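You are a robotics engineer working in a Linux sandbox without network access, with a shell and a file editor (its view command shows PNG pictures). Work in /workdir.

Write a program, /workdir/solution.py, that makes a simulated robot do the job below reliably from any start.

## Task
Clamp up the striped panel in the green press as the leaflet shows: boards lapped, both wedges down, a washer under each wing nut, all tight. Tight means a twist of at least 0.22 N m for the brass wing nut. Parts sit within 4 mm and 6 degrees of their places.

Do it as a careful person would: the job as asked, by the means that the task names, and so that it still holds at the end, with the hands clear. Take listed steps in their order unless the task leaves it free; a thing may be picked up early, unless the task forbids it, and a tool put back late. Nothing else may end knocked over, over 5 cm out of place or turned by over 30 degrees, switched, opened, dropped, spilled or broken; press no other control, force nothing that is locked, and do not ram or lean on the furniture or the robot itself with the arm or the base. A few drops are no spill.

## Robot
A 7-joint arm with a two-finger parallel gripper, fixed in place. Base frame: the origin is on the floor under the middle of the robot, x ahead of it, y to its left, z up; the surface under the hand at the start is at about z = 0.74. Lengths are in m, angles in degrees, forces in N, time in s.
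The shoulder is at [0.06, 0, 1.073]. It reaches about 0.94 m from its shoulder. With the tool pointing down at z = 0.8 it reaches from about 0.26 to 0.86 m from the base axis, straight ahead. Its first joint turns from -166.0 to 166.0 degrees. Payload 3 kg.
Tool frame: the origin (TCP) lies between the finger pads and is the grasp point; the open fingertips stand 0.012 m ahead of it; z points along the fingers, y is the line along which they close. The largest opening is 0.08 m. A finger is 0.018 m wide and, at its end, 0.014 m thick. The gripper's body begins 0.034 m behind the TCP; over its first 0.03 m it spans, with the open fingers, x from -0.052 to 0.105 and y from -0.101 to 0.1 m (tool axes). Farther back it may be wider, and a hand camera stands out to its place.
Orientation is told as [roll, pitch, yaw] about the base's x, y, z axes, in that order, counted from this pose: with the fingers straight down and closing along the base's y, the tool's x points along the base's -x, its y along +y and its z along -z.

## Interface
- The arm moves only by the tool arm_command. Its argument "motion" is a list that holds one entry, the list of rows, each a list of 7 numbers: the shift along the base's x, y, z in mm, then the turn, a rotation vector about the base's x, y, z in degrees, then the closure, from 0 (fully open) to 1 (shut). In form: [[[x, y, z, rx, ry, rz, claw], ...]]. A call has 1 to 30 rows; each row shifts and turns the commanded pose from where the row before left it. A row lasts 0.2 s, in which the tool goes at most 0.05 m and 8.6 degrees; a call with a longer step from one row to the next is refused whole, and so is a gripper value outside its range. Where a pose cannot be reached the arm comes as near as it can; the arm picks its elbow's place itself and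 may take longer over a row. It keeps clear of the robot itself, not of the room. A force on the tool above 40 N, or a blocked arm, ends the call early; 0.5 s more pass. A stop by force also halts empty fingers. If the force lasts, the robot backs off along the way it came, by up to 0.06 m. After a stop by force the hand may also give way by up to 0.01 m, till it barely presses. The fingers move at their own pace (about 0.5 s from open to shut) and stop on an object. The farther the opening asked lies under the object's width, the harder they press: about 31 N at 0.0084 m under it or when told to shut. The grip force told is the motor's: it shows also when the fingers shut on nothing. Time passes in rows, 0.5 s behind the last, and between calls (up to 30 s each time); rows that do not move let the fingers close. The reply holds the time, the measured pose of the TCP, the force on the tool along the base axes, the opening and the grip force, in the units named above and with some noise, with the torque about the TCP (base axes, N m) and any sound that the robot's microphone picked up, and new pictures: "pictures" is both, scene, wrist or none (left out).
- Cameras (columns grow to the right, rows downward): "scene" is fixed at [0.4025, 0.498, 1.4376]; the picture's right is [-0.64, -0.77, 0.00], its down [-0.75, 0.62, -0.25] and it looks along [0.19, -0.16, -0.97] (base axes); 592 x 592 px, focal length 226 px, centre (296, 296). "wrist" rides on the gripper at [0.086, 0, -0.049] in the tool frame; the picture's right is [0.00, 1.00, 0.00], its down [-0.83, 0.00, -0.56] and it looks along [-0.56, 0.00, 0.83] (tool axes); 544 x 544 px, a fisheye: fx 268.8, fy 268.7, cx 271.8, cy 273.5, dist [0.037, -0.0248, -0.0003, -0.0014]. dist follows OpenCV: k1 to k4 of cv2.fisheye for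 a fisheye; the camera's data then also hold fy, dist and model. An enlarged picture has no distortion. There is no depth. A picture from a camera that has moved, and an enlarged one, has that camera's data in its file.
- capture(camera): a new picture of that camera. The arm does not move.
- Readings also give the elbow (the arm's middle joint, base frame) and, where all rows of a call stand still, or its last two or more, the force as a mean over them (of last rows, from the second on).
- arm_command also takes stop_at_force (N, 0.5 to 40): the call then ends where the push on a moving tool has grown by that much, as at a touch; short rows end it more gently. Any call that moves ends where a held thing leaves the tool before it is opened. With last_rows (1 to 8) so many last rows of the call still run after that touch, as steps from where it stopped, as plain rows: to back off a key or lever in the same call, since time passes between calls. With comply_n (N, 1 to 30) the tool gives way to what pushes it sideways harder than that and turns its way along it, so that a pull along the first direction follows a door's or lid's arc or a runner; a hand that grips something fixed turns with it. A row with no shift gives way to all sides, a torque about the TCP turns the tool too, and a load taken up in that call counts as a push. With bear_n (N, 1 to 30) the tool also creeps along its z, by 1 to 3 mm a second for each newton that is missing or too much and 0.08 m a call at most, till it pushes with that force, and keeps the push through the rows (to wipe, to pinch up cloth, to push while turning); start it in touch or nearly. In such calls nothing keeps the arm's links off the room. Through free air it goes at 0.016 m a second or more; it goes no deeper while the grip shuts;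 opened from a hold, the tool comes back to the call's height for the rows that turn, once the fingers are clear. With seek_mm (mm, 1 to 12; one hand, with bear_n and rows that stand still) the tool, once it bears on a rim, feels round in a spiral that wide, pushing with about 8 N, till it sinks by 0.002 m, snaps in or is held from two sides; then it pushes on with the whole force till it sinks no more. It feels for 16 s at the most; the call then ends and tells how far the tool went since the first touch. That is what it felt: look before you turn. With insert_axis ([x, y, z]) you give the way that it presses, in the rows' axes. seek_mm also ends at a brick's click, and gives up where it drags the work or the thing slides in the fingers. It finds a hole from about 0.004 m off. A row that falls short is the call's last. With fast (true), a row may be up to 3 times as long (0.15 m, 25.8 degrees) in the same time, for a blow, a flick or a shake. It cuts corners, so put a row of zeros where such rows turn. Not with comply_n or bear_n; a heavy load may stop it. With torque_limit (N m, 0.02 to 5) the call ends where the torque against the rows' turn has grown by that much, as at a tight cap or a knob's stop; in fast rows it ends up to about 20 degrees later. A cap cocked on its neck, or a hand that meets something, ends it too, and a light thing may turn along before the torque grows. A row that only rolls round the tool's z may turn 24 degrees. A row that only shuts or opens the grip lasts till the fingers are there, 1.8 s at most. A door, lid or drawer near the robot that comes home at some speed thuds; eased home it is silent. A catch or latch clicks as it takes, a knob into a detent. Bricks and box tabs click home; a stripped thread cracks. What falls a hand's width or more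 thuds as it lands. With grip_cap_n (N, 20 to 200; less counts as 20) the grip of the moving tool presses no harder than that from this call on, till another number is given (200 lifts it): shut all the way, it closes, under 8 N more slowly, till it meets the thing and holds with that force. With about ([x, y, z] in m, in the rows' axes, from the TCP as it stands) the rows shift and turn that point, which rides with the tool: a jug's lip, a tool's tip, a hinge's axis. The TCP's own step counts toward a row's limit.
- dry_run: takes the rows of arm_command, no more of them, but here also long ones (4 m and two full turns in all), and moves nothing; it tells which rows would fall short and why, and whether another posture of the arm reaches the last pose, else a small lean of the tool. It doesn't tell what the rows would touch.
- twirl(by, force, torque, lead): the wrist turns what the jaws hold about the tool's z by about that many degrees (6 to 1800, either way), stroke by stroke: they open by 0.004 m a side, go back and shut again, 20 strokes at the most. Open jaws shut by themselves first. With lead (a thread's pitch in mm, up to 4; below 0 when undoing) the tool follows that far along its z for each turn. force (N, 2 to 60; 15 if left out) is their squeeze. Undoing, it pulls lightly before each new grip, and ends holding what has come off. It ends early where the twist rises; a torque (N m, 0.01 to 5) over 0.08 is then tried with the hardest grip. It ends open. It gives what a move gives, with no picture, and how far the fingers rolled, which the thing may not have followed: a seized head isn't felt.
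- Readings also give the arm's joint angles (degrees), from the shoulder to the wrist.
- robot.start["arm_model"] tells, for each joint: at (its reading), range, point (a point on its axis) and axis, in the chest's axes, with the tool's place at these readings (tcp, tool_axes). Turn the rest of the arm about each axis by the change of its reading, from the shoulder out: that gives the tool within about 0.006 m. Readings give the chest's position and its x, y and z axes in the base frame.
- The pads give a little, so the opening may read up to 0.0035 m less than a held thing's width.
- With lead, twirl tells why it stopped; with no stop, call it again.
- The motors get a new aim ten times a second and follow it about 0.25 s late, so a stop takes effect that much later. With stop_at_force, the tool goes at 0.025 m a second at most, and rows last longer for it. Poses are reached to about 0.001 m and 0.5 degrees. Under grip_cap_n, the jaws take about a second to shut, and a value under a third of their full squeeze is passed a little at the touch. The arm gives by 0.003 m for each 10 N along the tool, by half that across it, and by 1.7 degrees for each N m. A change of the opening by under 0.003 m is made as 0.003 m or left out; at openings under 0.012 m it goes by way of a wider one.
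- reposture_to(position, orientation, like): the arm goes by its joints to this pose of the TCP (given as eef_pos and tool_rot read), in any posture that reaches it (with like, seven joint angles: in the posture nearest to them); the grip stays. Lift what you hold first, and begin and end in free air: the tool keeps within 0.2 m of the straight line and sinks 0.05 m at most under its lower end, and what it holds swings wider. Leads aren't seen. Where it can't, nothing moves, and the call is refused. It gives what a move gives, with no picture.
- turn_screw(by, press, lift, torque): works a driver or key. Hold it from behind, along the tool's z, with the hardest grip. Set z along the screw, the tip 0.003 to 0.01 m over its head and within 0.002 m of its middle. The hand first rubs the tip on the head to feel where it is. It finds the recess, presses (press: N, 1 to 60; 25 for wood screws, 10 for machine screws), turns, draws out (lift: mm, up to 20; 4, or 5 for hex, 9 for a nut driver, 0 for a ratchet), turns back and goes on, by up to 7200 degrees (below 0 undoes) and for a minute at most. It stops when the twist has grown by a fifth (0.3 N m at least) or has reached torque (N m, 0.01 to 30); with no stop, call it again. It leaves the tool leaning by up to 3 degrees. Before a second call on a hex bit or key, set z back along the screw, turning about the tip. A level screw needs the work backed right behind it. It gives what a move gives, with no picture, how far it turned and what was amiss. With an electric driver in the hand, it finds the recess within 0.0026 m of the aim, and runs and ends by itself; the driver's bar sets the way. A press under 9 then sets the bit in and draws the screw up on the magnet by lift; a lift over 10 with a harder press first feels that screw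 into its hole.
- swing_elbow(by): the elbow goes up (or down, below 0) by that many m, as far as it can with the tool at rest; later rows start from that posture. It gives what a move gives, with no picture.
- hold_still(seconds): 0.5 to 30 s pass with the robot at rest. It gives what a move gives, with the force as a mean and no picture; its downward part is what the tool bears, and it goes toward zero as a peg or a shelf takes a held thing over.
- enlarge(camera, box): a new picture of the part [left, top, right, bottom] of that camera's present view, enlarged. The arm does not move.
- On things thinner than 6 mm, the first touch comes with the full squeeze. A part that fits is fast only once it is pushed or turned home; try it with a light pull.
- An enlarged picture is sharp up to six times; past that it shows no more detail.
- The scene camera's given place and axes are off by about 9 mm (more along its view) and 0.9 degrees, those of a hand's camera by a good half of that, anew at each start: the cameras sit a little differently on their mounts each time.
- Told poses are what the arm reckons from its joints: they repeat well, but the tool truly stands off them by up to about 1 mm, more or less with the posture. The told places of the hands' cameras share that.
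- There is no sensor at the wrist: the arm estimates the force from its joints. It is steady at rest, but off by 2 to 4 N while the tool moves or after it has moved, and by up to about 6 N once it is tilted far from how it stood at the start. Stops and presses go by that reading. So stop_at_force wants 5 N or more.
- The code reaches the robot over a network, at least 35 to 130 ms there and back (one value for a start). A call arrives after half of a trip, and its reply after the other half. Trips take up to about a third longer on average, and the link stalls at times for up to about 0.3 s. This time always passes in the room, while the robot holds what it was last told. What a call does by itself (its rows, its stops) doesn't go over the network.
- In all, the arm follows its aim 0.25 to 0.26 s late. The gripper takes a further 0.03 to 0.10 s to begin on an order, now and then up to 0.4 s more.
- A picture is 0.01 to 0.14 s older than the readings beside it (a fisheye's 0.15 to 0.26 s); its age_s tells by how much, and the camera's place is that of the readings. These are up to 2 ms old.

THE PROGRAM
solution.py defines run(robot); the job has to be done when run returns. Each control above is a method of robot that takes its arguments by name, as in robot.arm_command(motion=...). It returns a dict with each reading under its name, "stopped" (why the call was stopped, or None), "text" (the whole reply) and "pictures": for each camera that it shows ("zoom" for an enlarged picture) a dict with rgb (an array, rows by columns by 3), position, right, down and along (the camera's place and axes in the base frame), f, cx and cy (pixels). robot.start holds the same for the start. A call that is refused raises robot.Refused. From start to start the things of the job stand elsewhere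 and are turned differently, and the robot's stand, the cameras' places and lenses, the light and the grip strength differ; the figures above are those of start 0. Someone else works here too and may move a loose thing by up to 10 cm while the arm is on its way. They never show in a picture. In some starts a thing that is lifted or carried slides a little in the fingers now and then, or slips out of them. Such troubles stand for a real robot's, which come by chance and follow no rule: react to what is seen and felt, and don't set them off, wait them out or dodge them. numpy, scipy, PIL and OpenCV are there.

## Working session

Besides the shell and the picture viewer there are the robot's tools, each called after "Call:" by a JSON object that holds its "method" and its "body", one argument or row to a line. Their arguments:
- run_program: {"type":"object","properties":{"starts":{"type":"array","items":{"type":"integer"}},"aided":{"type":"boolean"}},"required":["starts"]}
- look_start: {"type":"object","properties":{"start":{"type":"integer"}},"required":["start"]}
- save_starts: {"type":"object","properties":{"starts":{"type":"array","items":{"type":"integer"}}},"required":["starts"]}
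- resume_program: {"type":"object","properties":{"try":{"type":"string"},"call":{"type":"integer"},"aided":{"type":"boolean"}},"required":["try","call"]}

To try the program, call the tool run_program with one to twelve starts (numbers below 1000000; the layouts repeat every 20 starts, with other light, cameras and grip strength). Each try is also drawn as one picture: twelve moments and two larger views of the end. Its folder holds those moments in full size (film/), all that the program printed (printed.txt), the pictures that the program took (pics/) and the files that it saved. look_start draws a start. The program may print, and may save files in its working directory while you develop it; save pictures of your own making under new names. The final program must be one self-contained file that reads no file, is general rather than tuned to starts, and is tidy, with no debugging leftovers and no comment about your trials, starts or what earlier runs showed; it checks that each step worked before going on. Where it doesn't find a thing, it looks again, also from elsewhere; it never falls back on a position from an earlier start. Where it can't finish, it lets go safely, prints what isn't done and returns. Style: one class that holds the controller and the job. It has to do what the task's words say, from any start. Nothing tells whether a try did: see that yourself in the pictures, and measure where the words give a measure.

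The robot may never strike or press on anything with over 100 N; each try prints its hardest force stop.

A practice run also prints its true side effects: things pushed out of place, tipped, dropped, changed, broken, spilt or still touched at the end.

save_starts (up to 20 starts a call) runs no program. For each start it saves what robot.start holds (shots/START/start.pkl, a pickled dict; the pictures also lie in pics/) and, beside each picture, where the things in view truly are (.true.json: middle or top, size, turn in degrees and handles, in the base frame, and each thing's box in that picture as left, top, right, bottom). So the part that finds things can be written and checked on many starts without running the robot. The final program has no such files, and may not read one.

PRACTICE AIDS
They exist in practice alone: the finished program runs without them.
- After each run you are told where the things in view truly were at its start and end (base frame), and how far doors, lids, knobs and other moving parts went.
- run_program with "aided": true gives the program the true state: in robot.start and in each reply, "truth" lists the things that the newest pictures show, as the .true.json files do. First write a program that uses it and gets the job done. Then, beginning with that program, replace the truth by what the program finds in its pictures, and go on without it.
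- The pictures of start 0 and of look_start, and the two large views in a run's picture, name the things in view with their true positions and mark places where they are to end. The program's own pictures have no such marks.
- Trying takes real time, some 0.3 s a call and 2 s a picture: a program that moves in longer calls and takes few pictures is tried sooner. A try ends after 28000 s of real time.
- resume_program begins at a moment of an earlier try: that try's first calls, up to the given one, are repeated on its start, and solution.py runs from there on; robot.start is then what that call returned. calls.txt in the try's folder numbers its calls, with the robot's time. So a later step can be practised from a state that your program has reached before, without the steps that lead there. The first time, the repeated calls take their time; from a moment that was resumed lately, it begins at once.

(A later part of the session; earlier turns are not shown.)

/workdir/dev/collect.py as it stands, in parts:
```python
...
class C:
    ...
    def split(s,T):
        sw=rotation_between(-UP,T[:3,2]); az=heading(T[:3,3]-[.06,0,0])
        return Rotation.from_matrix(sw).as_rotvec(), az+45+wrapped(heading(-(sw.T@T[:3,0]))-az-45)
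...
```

Call:
{"method": "run_program", "body": {
  "starts": [4,5,6,7,8,9,10,12,13,15,16,17]
}}

```text
start 4: the program ran to its end; ended at 41 s after 32 calls; force stops 0; side effects: none; picture: runs/010_start4/film.png
truly, at the start (base frame, m): walnut edge board middle [0.482, 0.423, 0.755], turned -83.0 degrees; pale lapped board middle [0.519, 0.643, 0.755], turned -66.0 degrees; walnut lapped board middle [0.238, 0.578, 0.755], turned 155.0 degrees; pale lapped board middle [0.474, 0.487, 0.755], turned -83.0 degrees; walnut lapped board middle [0.466, 0.55, 0.755], turned -83.0 degrees; pale edge board middle [0.338, 0.538, 0.755], turned 7.0 degrees; beech wedge middle [0.391, 0.628, 0.774], turned -60.0 degrees; beech wedge middle [0.246, 0.377, 0.774], turned -2.0 degrees; oak caul middle [0.398, -0.024, 0.756], turned 6.0 degrees; thick washer middle [0.439, -0.226, 0.758], turned -84.0 degrees; oak caul middle [0.403, -0.071, 0.756], turned 6.0 degrees; thick washer middle [0.479, -0.222, 0.758], turned -84.0 degrees; oak caul middle [0.408, -0.119, 0.756], turned 6.0 degrees; thick washer middle [0.518, -0.218, 0.758], turned -84.0 degrees; oak caul middle [0.413, -0.167, 0.756], turned 6.0 degrees; thick washer middle [0.557, -0.214, 0.758], turned -84.0 degrees
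truly, at the end (base frame, m): walnut edge board middle [0.482, 0.423, 0.755], turned -83.0 degrees; pale lapped board middle [0.519, 0.643, 0.755], turned -66.0 degrees; walnut lapped board middle [0.238, 0.578, 0.755], turned 155.0 degrees; pale lapped board middle [0.474, 0.487, 0.755], turned -83.0 degrees; walnut lapped board middle [0.466, 0.55, 0.755], turned -83.0 degrees; pale edge board middle [0.338, 0.538, 0.755], turned 7.0 degrees; beech wedge middle [0.391, 0.628, 0.774], turned -60.0 degrees; beech wedge middle [0.246, 0.377, 0.774], turned -2.0 degrees; oak caul middle [0.398, -0.024, 0.756], turned 6.0 degrees; thick washer middle [0.439, -0.226, 0.758], turned -84.0 degrees; oak caul middle [0.403, -0.071, 0.756], turned 6.0 degrees; thick washer middle [0.479, -0.222, 0.758], turned -84.0 degrees; oak caul middle [0.408, -0.119, 0.756], turned 6.0 degrees; thick washer middle [0.518, -0.218, 0.758], turned -84.0 degrees; oak caul middle [0.413, -0.167, 0.756], turned 6.0 degrees; brass wing nut middle [0.282, -0.243, 0.759], turned -84.0 degrees

start 5: the program ran to its end; ended at 44 s after 32 calls; force stops 0; side effects: none; picture: runs/010_start5/film.png
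truly, at the start (base frame, m): walnut edge board middle [0.56, 0.465, 0.755], turned -87.0 degrees; pale lapped board middle [0.55, 0.657, 0.755], turned -87.0 degrees; walnut lapped board middle [0.301, 0.561, 0.75], turned 3.0 degrees; pale lapped board middle [0.557, 0.529, 0.755], turned -87.0 degrees; walnut lapped board middle [0.553, 0.593, 0.755], turned -87.0 degrees; pale edge board middle [0.419, 0.564, 0.755], turned -9.0 degrees; beech wedge middle [0.446, 0.433, 0.774], turned -27.0 degrees; beech wedge middle [0.347, 0.436, 0.774], turned -154.0 degrees; oak caul middle [0.456, -0.003, 0.756], turned 1.0 degrees; thick washer middle [0.478, -0.208, 0.758], turned -89.0 degrees; oak caul middle [0.456, -0.051, 0.756], turned 1.0 degrees; thick washer middle [0.517, -0.208, 0.758], turned -89.0 degrees; oak caul middle [0.457, -0.099, 0.756], turned 1.0 degrees; thick washer middle [0.557, -0.208, 0.758], turned -89.0 degrees; oak caul middle [0.457, -0.147, 0.756], turned 1.0 degrees; thick washer middle [0.596, -0.207, 0.758], turned -89.0 degrees
truly, at the end (base frame, m): walnut edge board middle [0.56, 0.465, 0.755], turned -87.0 degrees; pale lapped board middle [0.55, 0.657, 0.755], turned -87.0 degrees; walnut lapped board middle [0.301, 0.561, 0.75], turned 3.0 degrees; pale lapped board middle [0.557, 0.529, 0.755], turned -87.0 degrees; walnut lapped board middle [0.553, 0.593, 0.755], turned -87.0 degrees; pale edge board middle [0.419, 0.564, 0.755], turned -9.0 degrees; beech wedge middle [0.446, 0.433, 0.774], turned -27.0 degrees; beech wedge middle [0.347, 0.436, 0.774], turned -154.0 degrees; oak caul middle [0.456, -0.003, 0.756], turned 1.0 degrees; thick washer middle [0.478, -0.208, 0.758], turned -89.0 degrees; oak caul middle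 [0.456, -0.051, 0.756], turned 1.0 degrees; thick washer middle [0.517, -0.208, 0.758], turned -89.0 degrees; oak caul middle [0.457, -0.099, 0.756], turned 1.0 degrees; thick washer middle [0.557, -0.208, 0.758], turned -89.0 degrees; oak caul middle [0.457, -0.147, 0.756], turned 1.0 degrees; thick washer middle [0.596, -0.207, 0.758], turned -89.0 degrees

start 6: the program ran to its end; ended at 42 s after 31 calls; force stops 0; side effects: none; picture: runs/010_start6/film.png
truly, at the start (base frame, m): walnut edge board middle [0.58, 0.294, 0.755], turned -97.0 degrees; pale lapped board middle [0.604, 0.485, 0.755], turned -97.0 degrees; walnut lapped board middle [0.4, 0.45, 0.755], turned -7.0 degrees; pale lapped board middle [0.588, 0.358, 0.755], turned -97.0 degrees; walnut lapped board middle [0.596, 0.421, 0.755], turned -97.0 degrees; pale edge board middle [0.456, 0.466, 0.755], turned 171.0 degrees; beech wedge middle [0.444, 0.257, 0.763], turned -95.0 degrees; beech wedge middle [0.401, 0.292, 0.774], turned -28.0 degrees; oak caul middle [0.452, -0.144, 0.756], turned -11.0 degrees; thick washer middle [0.433, -0.35, 0.758], turned -101.0 degrees; oak caul middle [0.443, -0.191, 0.756], turned -11.0 degrees; thick washer middle [0.472, -0.357, 0.758], turned -101.0 degrees; oak caul middle [0.434, -0.238, 0.756], turned -11.0 degrees; thick washer middle [0.511, -0.365, 0.758], turned -101.0 degrees; oak caul middle [0.425, -0.285, 0.756], turned -11.0 degrees; thick washer middle [0.549, -0.372, 0.758], turned -101.0 degrees
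truly, at the end (base frame, m): walnut edge board middle [0.58, 0.294, 0.755], turned -97.0 degrees; pale lapped board middle [0.604, 0.485, 0.755], turned -97.0 degrees; walnut lapped board middle [0.4, 0.45, 0.755], turned -7.0 degrees; pale lapped board middle [0.588, 0.358, 0.755], turned -97.0 degrees; walnut lapped board middle [0.596, 0.421, 0.755], turned -97.0 degrees; pale edge board middle [0.456, 0.466, 0.755], turned 171.0 degrees; beech wedge middle [0.444, 0.257, 0.763], turned -95.0 degrees; beech wedge middle [0.401, 0.292, 0.774], turned -28.0 degrees; oak caul middle [0.452, -0.144, 0.756], turned -11.0 degrees; thick washer middle [0.433, -0.35, 0.758], turned -101.0 degrees; oak caul middle [0.443, -0.191, 0.756], turned -11.0 degrees; thick washer middle [0.472, -0.357, 0.758], turned -101.0 degrees; oak caul middle [0.434, -0.238, 0.756], turned -11.0 degrees; thick washer middle [0.511, -0.365, 0.758], turned -101.0 degrees; oak caul middle [0.425, -0.285, 0.756], turned -11.0 degrees; thick washer middle [0.549, -0.372, 0.758], turned -101.0 degrees

start 7: the program ran to its end; ended at 42 s after 32 calls; force stops 0; side effects: none; picture: runs/010_start7/film.png
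truly, at the start (base frame, m): walnut edge board middle [0.422, 0.49, 0.755], turned -77.0 degrees; pale lapped board middle [0.38, 0.678, 0.755], turned -77.0 degrees; walnut lapped board middle [0.16, 0.624, 0.755], turned -140.0 degrees; pale lapped board middle [0.408, 0.553, 0.755], turned -77.0 degrees; walnut lapped board middle [0.394, 0.615, 0.755], turned -77.0 degrees; pale edge board middle [0.268, 0.591, 0.755], turned 13.0 degrees; beech wedge middle [0.273, 0.475, 0.774], turned -117.0 degrees; beech wedge middle [0.31, 0.413, 0.762], turned -77.0 degrees; oak caul middle [0.441, 0.056, 0.756], turned 15.0 degrees; thick washer middle [0.513, -0.138, 0.758], turned -75.0 degrees; oak caul middle [0.454, 0.009, 0.756], turned 15.0 degrees; thick washer middle [0.551, -0.128, 0.758], turned -75.0 degrees; oak caul middle [0.466, -0.037, 0.756], turned 15.0 degrees; thick washer middle [0.589, -0.118, 0.758], turned -75.0 degrees; oak caul middle [0.478, -0.084, 0.756], turned 15.0 degrees; thick washer middle [0.628, -0.108, 0.758], turned -75.0 degrees
truly, at the end (base frame, m): walnut edge board middle [0.422, 0.49, 0.755], turned -77.0 degrees; pale lapped board middle [0.38, 0.678, 0.755], turned -77.0 degrees; walnut lapped board middle [0.16, 0.624, 0.755], turned -140.0 degrees; pale lapped board middle [0.408, 0.553, 0.755], turned -77.0 degrees; walnut lapped board middle [0.394, 0.615, 0.755], turned -77.0 degrees; pale edge board middle [0.268, 0.591, 0.755], turned 13.0 degrees; beech wedge middle [0.273, 0.475, 0.774], turned -117.0 degrees; beech wedge middle [0.31, 0.413, 0.762], turned -77.0 degrees; oak caul middle [0.441, 0.056, 0.756], turned 15.0 degrees; thick washer middle [0.513, -0.138, 0.758], turned -75.0 degrees; oak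 caul middle [0.454, 0.009, 0.756], turned 15.0 degrees; thick washer middle [0.551, -0.128, 0.758], turned -75.0 degrees; oak caul middle [0.466, -0.037, 0.756], turned 15.0 degrees; thick washer middle [0.589, -0.118, 0.758], turned -75.0 degrees; oak caul middle [0.478, -0.084, 0.756], turned 15.0 degrees; brass wing nut middle [0.36, -0.179, 0.759], turned -75.0 degrees

start 8: the program ran to its end; ended at 44 s after 31 calls; force stops 0; side effects: none; picture: runs/010_start8/film.png
truly, at the start (base frame, m): walnut edge board middle [0.093, 0.694, 0.755], turned -37.0 degrees; pale lapped board middle [-0.061, 0.81, 0.755], turned -37.0 degrees; walnut lapped board middle [-0.195, 0.668, 0.755], turned -133.0 degrees; pale lapped board middle [0.042, 0.733, 0.755], turned -37.0 degrees; walnut lapped board middle [-0.01, 0.771, 0.755], turned -37.0 degrees; pale edge board middle [-0.09, 0.671, 0.755], turned 53.0 degrees; beech wedge middle [0.012, 0.594, 0.774], turned -37.0 degrees; beech wedge middle [-0.048, 0.516, 0.774], turned 155.0 degrees; oak caul middle [0.359, 0.41, 0.748], turned -131.0 degrees; thick washer middle [0.553, 0.255, 0.758], turned -38.0 degrees; oak caul middle [0.417, 0.337, 0.756], turned 52.0 degrees; thick washer middle [0.578, 0.287, 0.758], turned -38.0 degrees; oak caul middle [0.454, 0.307, 0.756], turned 52.0 degrees; thick washer middle [0.602, 0.318, 0.758], turned -38.0 degrees; oak caul middle [0.492, 0.278, 0.756], turned 52.0 degrees; thick washer middle [0.626, 0.349, 0.758], turned -38.0 degrees
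truly, at the end (base frame, m): walnut edge board middle [0.093, 0.694, 0.755], turned -37.0 degrees; pale lapped board middle [-0.061, 0.81, 0.755], turned -37.0 degrees; walnut lapped board middle [-0.195, 0.668, 0.755], turned -133.0 degrees; pale lapped board middle [0.042, 0.733, 0.755], turned -37.0 degrees; walnut lapped board middle [-0.01, 0.771, 0.755], turned -37.0 degrees; pale edge board middle [-0.09, 0.671, 0.755], turned 53.0 degrees; beech wedge middle [0.012, 0.594, 0.774], turned -37.0 degrees; beech wedge middle [-0.048, 0.516, 0.774], turned 155.0 degrees; oak caul middle [0.359, 0.41, 0.748], turned -131.0 degrees; thick washer middle [0.553, 0.255, 0.758], turned -38.0 degrees; oak caul middle [0.417, 0.337, 0.756], turned 52.0 degrees; thick washer middle [0.578, 0.287, 0.758], turned -38.0 degrees; oak caul middle [0.454, 0.307, 0.756], turned 52.0 degrees; thick washer middle [0.602, 0.318, 0.758], turned -38.0 degrees; oak caul middle [0.492, 0.278, 0.756], turned 52.0 degrees; thick washer middle [0.626, 0.349, 0.758], turned -38.0 degrees

start 9: the program ran to its end; ended at 42 s after 32 calls; force stops 0; side effects: none; picture: runs/010_start9/film.png
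truly, at the start (base frame, m): walnut edge board middle [0.493, 0.465, 0.755], turned -82.0 degrees; pale lapped board middle [0.464, 0.691, 0.754], turned -61.0 degrees; walnut lapped board middle [0.278, 0.566, 0.755], turned 8.0 degrees; pale lapped board middle [0.484, 0.528, 0.755], turned -82.0 degrees; walnut lapped board middle [0.475, 0.591, 0.755], turned -82.0 degrees; pale edge board middle [0.347, 0.576, 0.755], turned 8.0 degrees; beech wedge middle [0.346, 0.435, 0.774], turned -76.0 degrees; beech wedge middle [0.262, 0.442, 0.774], turned 2.0 degrees; oak caul middle [0.526, 0.039, 0.756], turned 12.0 degrees; thick washer middle [0.588, -0.158, 0.758], turned -78.0 degrees; oak caul middle [0.536, -0.008, 0.756], turned 12.0 degrees; thick washer middle [0.627, -0.15, 0.758], turned -78.0 degrees; oak caul middle [0.546, -0.055, 0.756], turned 12.0 degrees; thick washer middle [0.665, -0.142, 0.758], turned -78.0 degrees; oak caul middle [0.556, -0.102, 0.756], turned 12.0 degrees; thick washer middle [0.704, -0.134, 0.758], turned -78.0 degrees
truly, at the end (base frame, m): walnut edge board middle [0.493, 0.465, 0.755], turned -82.0 degrees; pale lapped board middle [0.464, 0.691, 0.754], turned -61.0 degrees; walnut lapped board middle [0.278, 0.566, 0.755], turned 8.0 degrees; pale lapped board middle [0.484, 0.528, 0.755], turned -82.0 degrees; walnut lapped board middle [0.475, 0.591, 0.755], turned -82.0 degrees; pale edge board middle [0.347, 0.576, 0.755], turned 8.0 degrees; beech wedge middle [0.346, 0.435, 0.774], turned -76.0 degrees; beech wedge middle [0.262, 0.442, 0.774], turned 2.0 degrees; oak caul middle [0.526, 0.039, 0.756], turned 12.0 degrees; thick washer middle [0.588, -0.158, 0.758], turned -78.0 degrees; oak caul middle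 [0.536, -0.008, 0.756], turned 12.0 degrees; thick washer middle [0.627, -0.15, 0.758], turned -78.0 degrees; oak caul middle [0.546, -0.055, 0.756], turned 12.0 degrees; oak caul middle [0.556, -0.102, 0.756], turned 12.0 degrees; brass wing nut middle [0.433, -0.191, 0.759], turned -78.0 degrees; brass wing nut middle [0.472, -0.183, 0.759], turned -78.0 degrees

start 10: the program ran to its end; ended at 42 s after 32 calls; force stops 0; side effects: none; picture: runs/010_start10/film.png
truly, at the start (base frame, m): walnut edge board middle [0.219, 0.621, 0.755], turned -45.0 degrees; pale lapped board middle [0.049, 0.78, 0.751], turned -44.0 degrees; walnut lapped board middle [-0.034, 0.549, 0.755], turned -163.0 degrees; pale lapped board middle [0.174, 0.667, 0.755], turned -45.0 degrees; walnut lapped board middle [0.129, 0.712, 0.755], turned -45.0 degrees; pale edge board middle [0.035, 0.625, 0.755], turned 45.0 degrees; beech wedge middle [0.075, 0.503, 0.774], turned -112.0 degrees; beech wedge middle [0.068, 0.445, 0.774], turned -13.0 degrees; oak caul middle [0.476, 0.267, 0.756], turned 43.0 degrees; thick washer middle [0.631, 0.13, 0.758], turned -47.0 degrees; oak caul middle [0.508, 0.232, 0.756], turned 43.0 degrees; thick washer middle [0.66, 0.157, 0.758], turned -47.0 degrees; oak caul middle [0.541, 0.197, 0.756], turned 43.0 degrees; thick washer middle [0.689, 0.185, 0.758], turned -47.0 degrees; oak caul middle [0.574, 0.162, 0.756], turned 43.0 degrees; thick washer middle [0.718, 0.212, 0.758], turned -47.0 degrees
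truly, at the end (base frame, m): walnut edge board middle [0.219, 0.621, 0.755], turned -45.0 degrees; pale lapped board middle [0.049, 0.78, 0.751], turned -44.0 degrees; walnut lapped board middle [-0.034, 0.549, 0.755], turned -163.0 degrees; pale lapped board middle [0.174, 0.667, 0.755], turned -45.0 degrees; walnut lapped board middle [0.129, 0.712, 0.755], turned -45.0 degrees; pale edge board middle [0.035, 0.625, 0.755], turned 45.0 degrees; beech wedge middle [0.075, 0.503, 0.774], turned -112.0 degrees; beech wedge middle [0.068, 0.445, 0.774], turned -13.0 degrees; oak caul middle [0.476, 0.267, 0.756], turned 43.0 degrees; thick washer middle [0.631, 0.13, 0.758], turned -47.0 degrees; oak caul middle [0.508, 0.232, 0.756], turned 43.0 degrees; thick washer middle [0.66, 0.157, 0.758], turned -47.0 degrees; oak caul middle [0.541, 0.197, 0.756], turned 43.0 degrees; thick washer middle [0.689, 0.185, 0.758], turned -47.0 degrees; oak caul middle [0.574, 0.162, 0.756], turned 43.0 degrees; thick washer middle [0.718, 0.212, 0.758], turned -47.0 degrees

start 12: the program ran to its end; ended at 43 s after 32 calls; force stops 0; side effects: none; picture: runs/010_start12/film.png
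truly, at the start (base frame, m): walnut edge board middle [0.415, 0.607, 0.755], turned -57.0 degrees; pale lapped board middle [0.352, 0.796, 0.755], turned -65.0 degrees; walnut lapped board middle [0.157, 0.597, 0.755], turned -179.0 degrees; pale lapped board middle [0.38, 0.661, 0.755], turned -57.0 degrees; walnut lapped board middle [0.345, 0.715, 0.755], turned -57.0 degrees; pale edge board middle [0.235, 0.648, 0.755], turned 33.0 degrees; beech wedge middle [0.305, 0.541, 0.774], turned -57.0 degrees; beech wedge middle [0.253, 0.417, 0.751], turned -145.0 degrees; oak caul middle [0.594, 0.194, 0.756], turned 33.0 degrees; thick washer middle [0.723, 0.033, 0.758], turned -57.0 degrees; oak caul middle [0.62, 0.154, 0.756], turned 33.0 degrees; thick washer middle [0.756, 0.054, 0.758], turned -57.0 degrees; oak caul middle [0.646, 0.114, 0.756], turned 33.0 degrees; thick washer middle [0.789, 0.076, 0.758], turned -57.0 degrees; oak caul middle [0.673, 0.074, 0.756], turned 33.0 degrees; thick washer middle [0.822, 0.097, 0.758], turned -57.0 degrees
truly, at the end (base frame, m): walnut edge board middle [0.415, 0.607, 0.755], turned -57.0 degrees; pale lapped board middle [0.352, 0.796, 0.755], turned -65.0 degrees; walnut lapped board middle [0.157, 0.597, 0.755], turned -179.0 degrees; pale lapped board middle [0.38, 0.661, 0.755], turned -57.0 degrees; walnut lapped board middle [0.345, 0.715, 0.755], turned -57.0 degrees; pale edge board middle [0.235, 0.648, 0.755], turned 33.0 degrees; beech wedge middle [0.305, 0.541, 0.774], turned -57.0 degrees; beech wedge middle [0.253, 0.417, 0.751], turned -145.0 degrees; oak caul middle [0.594, 0.194, 0.756], turned 33.0 degrees; thick washer middle [0.723, 0.033, 0.758], turned -57.0 degrees; oak caul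 middle [0.62, 0.154, 0.756], turned 33.0 degrees; thick washer middle [0.756, 0.054, 0.758], turned -57.0 degrees; oak caul middle [0.646, 0.114, 0.756], turned 33.0 degrees; oak caul middle [0.673, 0.074, 0.756], turned 33.0 degrees; brass wing nut middle [0.532, -0.031, 0.751], turned -34.0 degrees; brass wing nut middle [0.624, -0.032, 0.759], turned -57.0 degrees

start 13: the program ran to its end; ended at 44 s after 32 calls; force stops 0; side effects: none; picture: runs/010_start13/film.png
truly, at the start (base frame, m): walnut edge board middle [0.54, 0.332, 0.755], turned -91.0 degrees; pale lapped board middle [0.579, 0.527, 0.755], turned -101.0 degrees; walnut lapped board middle [0.346, 0.469, 0.755], turned -1.0 degrees; pale lapped board middle [0.542, 0.396, 0.755], turned -91.0 degrees; walnut lapped board middle [0.543, 0.46, 0.755], turned -91.0 degrees; pale edge board middle [0.416, 0.467, 0.755], turned -1.0 degrees; beech wedge middle [0.414, 0.278, 0.751], turned -163.0 degrees; beech wedge middle [0.27, 0.369, 0.751], turned 85.0 degrees; oak caul middle [0.461, -0.127, 0.756], turned 4.0 degrees; thick washer middle [0.497, -0.331, 0.758], turned -86.0 degrees; oak caul middle [0.465, -0.175, 0.756], turned 4.0 degrees; thick washer middle [0.536, -0.328, 0.758], turned -86.0 degrees; oak caul middle [0.469, -0.222, 0.756], turned 4.0 degrees; thick washer middle [0.575, -0.325, 0.758], turned -86.0 degrees; oak caul middle [0.472, -0.27, 0.756], turned 4.0 degrees; thick washer middle [0.615, -0.322, 0.758], turned -86.0 degrees
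truly, at the end (base frame, m): walnut edge board middle [0.54, 0.332, 0.755], turned -91.0 degrees; walnut lapped board middle [0.346, 0.469, 0.755], turned -1.0 degrees; pale edge board middle [0.416, 0.467, 0.755], turned -1.0 degrees; beech wedge middle [0.414, 0.278, 0.751], turned -163.0 degrees; beech wedge middle [0.27, 0.369, 0.751], turned 85.0 degrees; oak caul middle [0.461, -0.127, 0.756], turned 4.0 degrees; thick washer middle [0.497, -0.331, 0.758], turned -86.0 degrees; oak caul middle [0.465, -0.175, 0.756], turned 4.0 degrees; thick washer middle [0.536, -0.328, 0.758], turned -86.0 degrees; oak caul middle [0.469, -0.222, 0.756], turned 4.0 degrees; oak caul middle [0.472, -0.27, 0.756], turned 4.0 degrees; thick washer middle [0.615, -0.322, 0.758], turned -86.0 degrees; brass wing nut middle [0.306, -0.404, 0.748], turned -179.0 degrees; brass wing nut middle [0.377, -0.394, 0.748], turned -176.0 degrees; brass wing nut middle [0.418, -0.336, 0.759], turned -86.0 degrees; brass wing nut middle [0.457, -0.334, 0.759], turned -86.0 degrees

start 15: the program ran to its end; ended at 40 s after 31 calls; force stops 0; side effects: none; picture: runs/010_start15/film.png
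truly, at the start (base frame, m): walnut edge board middle [0.175, 0.647, 0.755], turned -52.0 degrees; pale lapped board middle [0.056, 0.798, 0.755], turned -52.0 degrees; walnut lapped board middle [-0.112, 0.67, 0.755], turned -145.0 degrees; pale lapped board middle [0.135, 0.698, 0.755], turned -52.0 degrees; walnut lapped board middle [0.096, 0.748, 0.755], turned -52.0 degrees; pale edge board middle [-0.007, 0.672, 0.755], turned 38.0 degrees; beech wedge middle [-0.003, 0.523, 0.774], turned 80.0 degrees; beech wedge middle [0.076, 0.492, 0.752], turned -53.0 degrees; oak caul middle [0.412, 0.273, 0.756], turned 37.0 degrees; thick washer middle [0.552, 0.121, 0.758], turned -53.0 degrees; oak caul middle [0.441, 0.235, 0.756], turned 37.0 degrees; thick washer middle [0.584, 0.145, 0.758], turned -53.0 degrees; oak caul middle [0.47, 0.197, 0.756], turned 37.0 degrees; thick washer middle [0.615, 0.169, 0.758], turned -53.0 degrees; oak caul middle [0.499, 0.158, 0.756], turned 37.0 degrees; thick washer middle [0.647, 0.193, 0.758], turned -53.0 degrees
truly, at the end (base frame, m): walnut edge board middle [0.175, 0.647, 0.755], turned -52.0 degrees; pale lapped board middle [0.056, 0.798, 0.755], turned -52.0 degrees; walnut lapped board middle [-0.112, 0.67, 0.755], turned -145.0 degrees; pale lapped board middle [0.135, 0.698, 0.755], turned -52.0 degrees; walnut lapped board middle [0.096, 0.748, 0.755], turned -52.0 degrees; pale edge board middle [-0.007, 0.672, 0.755], turned 38.0 degrees; beech wedge middle [-0.003, 0.523, 0.774], turned 80.0 degrees; beech wedge middle [0.076, 0.492, 0.752], turned -53.0 degrees; oak caul middle [0.412, 0.273, 0.756], turned 37.0 degrees; thick washer middle [0.552, 0.121, 0.758], turned -53.0 degrees; oak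 caul middle [0.441, 0.235, 0.756], turned 37.0 degrees; thick washer middle [0.584, 0.145, 0.758], turned -53.0 degrees; oak caul middle [0.47, 0.197, 0.756], turned 37.0 degrees; thick washer middle [0.615, 0.169, 0.758], turned -53.0 degrees; oak caul middle [0.499, 0.158, 0.756], turned 37.0 degrees; thick washer middle [0.647, 0.193, 0.758], turned -53.0 degrees

start 16: the program ran to its end; ended at 46 s after 33 calls; force stops 0; side effects: none; picture: runs/010_start16/film.png
truly, at the start (base frame, m): walnut edge board middle [0.446, 0.492, 0.755], turned -96.0 degrees; pale lapped board middle [0.507, 0.726, 0.755], turned -87.0 degrees; walnut lapped board middle [0.235, 0.596, 0.755], turned 10.0 degrees; pale lapped board middle [0.441, 0.562, 0.755], turned -80.0 degrees; walnut lapped board middle [0.43, 0.625, 0.755], turned -80.0 degrees; pale edge board middle [0.304, 0.607, 0.755], turned 10.0 degrees; beech wedge middle [0.176, 0.462, 0.751], turned -83.0 degrees; beech wedge middle [0.279, 0.481, 0.774], turned -180.0 degrees; oak caul middle [0.443, 0.059, 0.756], turned 6.0 degrees; thick washer middle [0.485, -0.144, 0.758], turned -84.0 degrees; oak caul middle [0.448, 0.011, 0.756], turned 6.0 degrees; thick washer middle [0.524, -0.14, 0.758], turned -84.0 degrees; oak caul middle [0.453, -0.037, 0.756], turned 6.0 degrees; thick washer middle [0.563, -0.136, 0.758], turned -84.0 degrees; oak caul middle [0.447, -0.089, 0.756], turned -178.0 degrees; thick washer middle [0.603, -0.131, 0.758], turned -84.0 degrees
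truly, at the end (base frame, m): walnut edge board middle [0.446, 0.492, 0.755], turned -96.0 degrees; pale lapped board middle [0.507, 0.726, 0.755], turned -87.0 degrees; walnut lapped board middle [0.235, 0.596, 0.755], turned 10.0 degrees; pale lapped board middle [0.441, 0.562, 0.755], turned -80.0 degrees; walnut lapped board middle [0.43, 0.625, 0.755], turned -80.0 degrees; pale edge board middle [0.304, 0.607, 0.755], turned 10.0 degrees; beech wedge middle [0.176, 0.462, 0.751], turned -83.0 degrees; beech wedge middle [0.279, 0.481, 0.774], turned -180.0 degrees; oak caul middle [0.443, 0.059, 0.756], turned 6.0 degrees; thick washer middle [0.485, -0.144, 0.758], turned -84.0 degrees; oak caul middle [0.448, 0.011, 0.756], turned 6.0 degrees; thick washer middle [0.524, -0.14, 0.758], turned -84.0 degrees; oak caul middle [0.453, -0.037, 0.756], turned 6.0 degrees; thick washer middle [0.563, -0.136, 0.758], turned -84.0 degrees; oak caul middle [0.447, -0.089, 0.756], turned -178.0 degrees; thick washer middle [0.603, -0.131, 0.758], turned -84.0 degrees

start 17: the program ran to its end; ended at 41 s after 31 calls; force stops 0; side effects: none; picture: runs/010_start17/film.png
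truly, at the start (base frame, m): walnut edge board middle [0.59, -0.039, 0.755], turned -138.0 degrees; pale lapped board middle [0.849, 0.019, 0.755], turned -162.0 degrees; walnut lapped board middle [0.581, 0.158, 0.755], turned -44.0 degrees; pale lapped board middle [0.675, -0.029, 0.755], turned -134.0 degrees; walnut lapped board middle [0.72, 0.017, 0.755], turned -134.0 degrees; pale edge board middle [0.631, 0.109, 0.755], turned -44.0 degrees; beech wedge middle [0.521, 0.062, 0.774], turned -94.0 degrees; beech wedge middle [0.41, 0.057, 0.752], turned 26.0 degrees; oak caul middle [0.254, -0.316, 0.756], turned -43.0 degrees; thick washer middle [0.127, -0.48, 0.758], turned -133.0 degrees; oak caul middle [0.221, -0.351, 0.756], turned -43.0 degrees; thick washer middle [0.156, -0.507, 0.758], turned -133.0 degrees; oak caul middle [0.188, -0.386, 0.756], turned -43.0 degrees; thick washer middle [0.185, -0.534, 0.758], turned -133.0 degrees; oak caul middle [0.155, -0.421, 0.756], turned -43.0 degrees; thick washer middle [0.214, -0.561, 0.758], turned -133.0 degrees
truly, at the end (base frame, m): walnut edge board middle [0.59, -0.039, 0.755], turned -138.0 degrees; pale lapped board middle [0.849, 0.019, 0.755], turned -162.0 degrees; walnut lapped board middle [0.581, 0.158, 0.755], turned -44.0 degrees; pale lapped board middle [0.675, -0.029, 0.755], turned -134.0 degrees; walnut lapped board middle [0.72, 0.017, 0.755], turned -134.0 degrees; pale edge board middle [0.631, 0.109, 0.755], turned -44.0 degrees; beech wedge middle [0.521, 0.062, 0.774], turned -94.0 degrees; beech wedge middle [0.41, 0.057, 0.752], turned 26.0 degrees; oak caul middle [0.254, -0.316, 0.756], turned -43.0 degrees; thick washer middle [0.127, -0.48, 0.758], turned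 -133.0 degrees; oak caul middle [0.221, -0.351, 0.756], turned -43.0 degrees; thick washer middle [0.156, -0.507, 0.758], turned -133.0 degrees; oak caul middle [0.188, -0.386, 0.756], turned -43.0 degrees; thick washer middle [0.185, -0.534, 0.758], turned -133.0 degrees; oak caul middle [0.155, -0.421, 0.756], turned -43.0 degrees; thick washer middle [0.214, -0.561, 0.758], turned -133.0 degrees
```

```bash
cd /workdir
cat > dev/data.py <<'E'
import pickle,glob
RUNS={int(p.split('start')[1].split('/')[0]):p for p in sorted(glob.glob('/workdir/runs/009_*/log.pkl')+glob.glob('/workdir/runs/010_*/log.pkl'))}
def load(k):
    log,F,mount,_=pickle.load(open(RUNS[k],'rb')); return {p['name']:p for p in log},F,mount
E
python3 - <<'E'
import sys; sys.path.insert(0,'dev')
from data import *
import numpy as np, cv2
def sheet(name,out,ks,sz=470):
    ims=[]
    for k in ks:
        L=load(k)[0]; im=cv2.resize(L[name]['rgb'][::-1,::-1,::-1],(sz,sz),interpolation=cv2.INTER_AREA).copy(); cv2.putText(im,str(k),(5,25),0,.9,(0,255,0),2); ims.append(im)
    cv2.imwrite(out,np.vstack([np.hstack(ims[i:i+4]) for i in range(0,len(ims),4)]))
ks=sorted(RUNS); sheet('B0','/tmp/a.png',ks); sheet('C0','/tmp/b.png',ks)
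L=load(0)[0]
for n,p in L.items(): print(n,p['rgb'].shape,round(p['f']),np.round(p['box']))
E
```

```text
P0 (544, 544, 3) 401 [118. 166. 426. 352.]
P1 (544, 544, 3) 349 [ 40. 148. 340. 349.]
P2 (544, 544, 3) 348 [205. 147. 504. 349.]
P3 (544, 544, 3) 445 [134. 133. 408. 387.]
P4 (544, 544, 3) 328 [145.  88. 459. 401.]
F0 (544, 544, 3) 294 [102. 268. 442. 470.]
F0.5 (544, 544, 3) 474 [154. 300. 390. 470.]
F1 (544, 544, 3) 792 [207. 331. 337. 470.]
B0 (544, 544, 3) 321 [112.  78. 432. 396.]
B1 (544, 544, 3) 284 [ 40. 102. 345. 420.]
B2 (544, 544, 3) 282 [198. 102. 504. 420.]
C0 (544, 544, 3) 321 [113.  78. 434. 396.]
C1 (544, 544, 3) 281 [ 40. 101. 348. 419.]
C2 (544, 544, 3) 284 [200. 103. 504. 420.]
```

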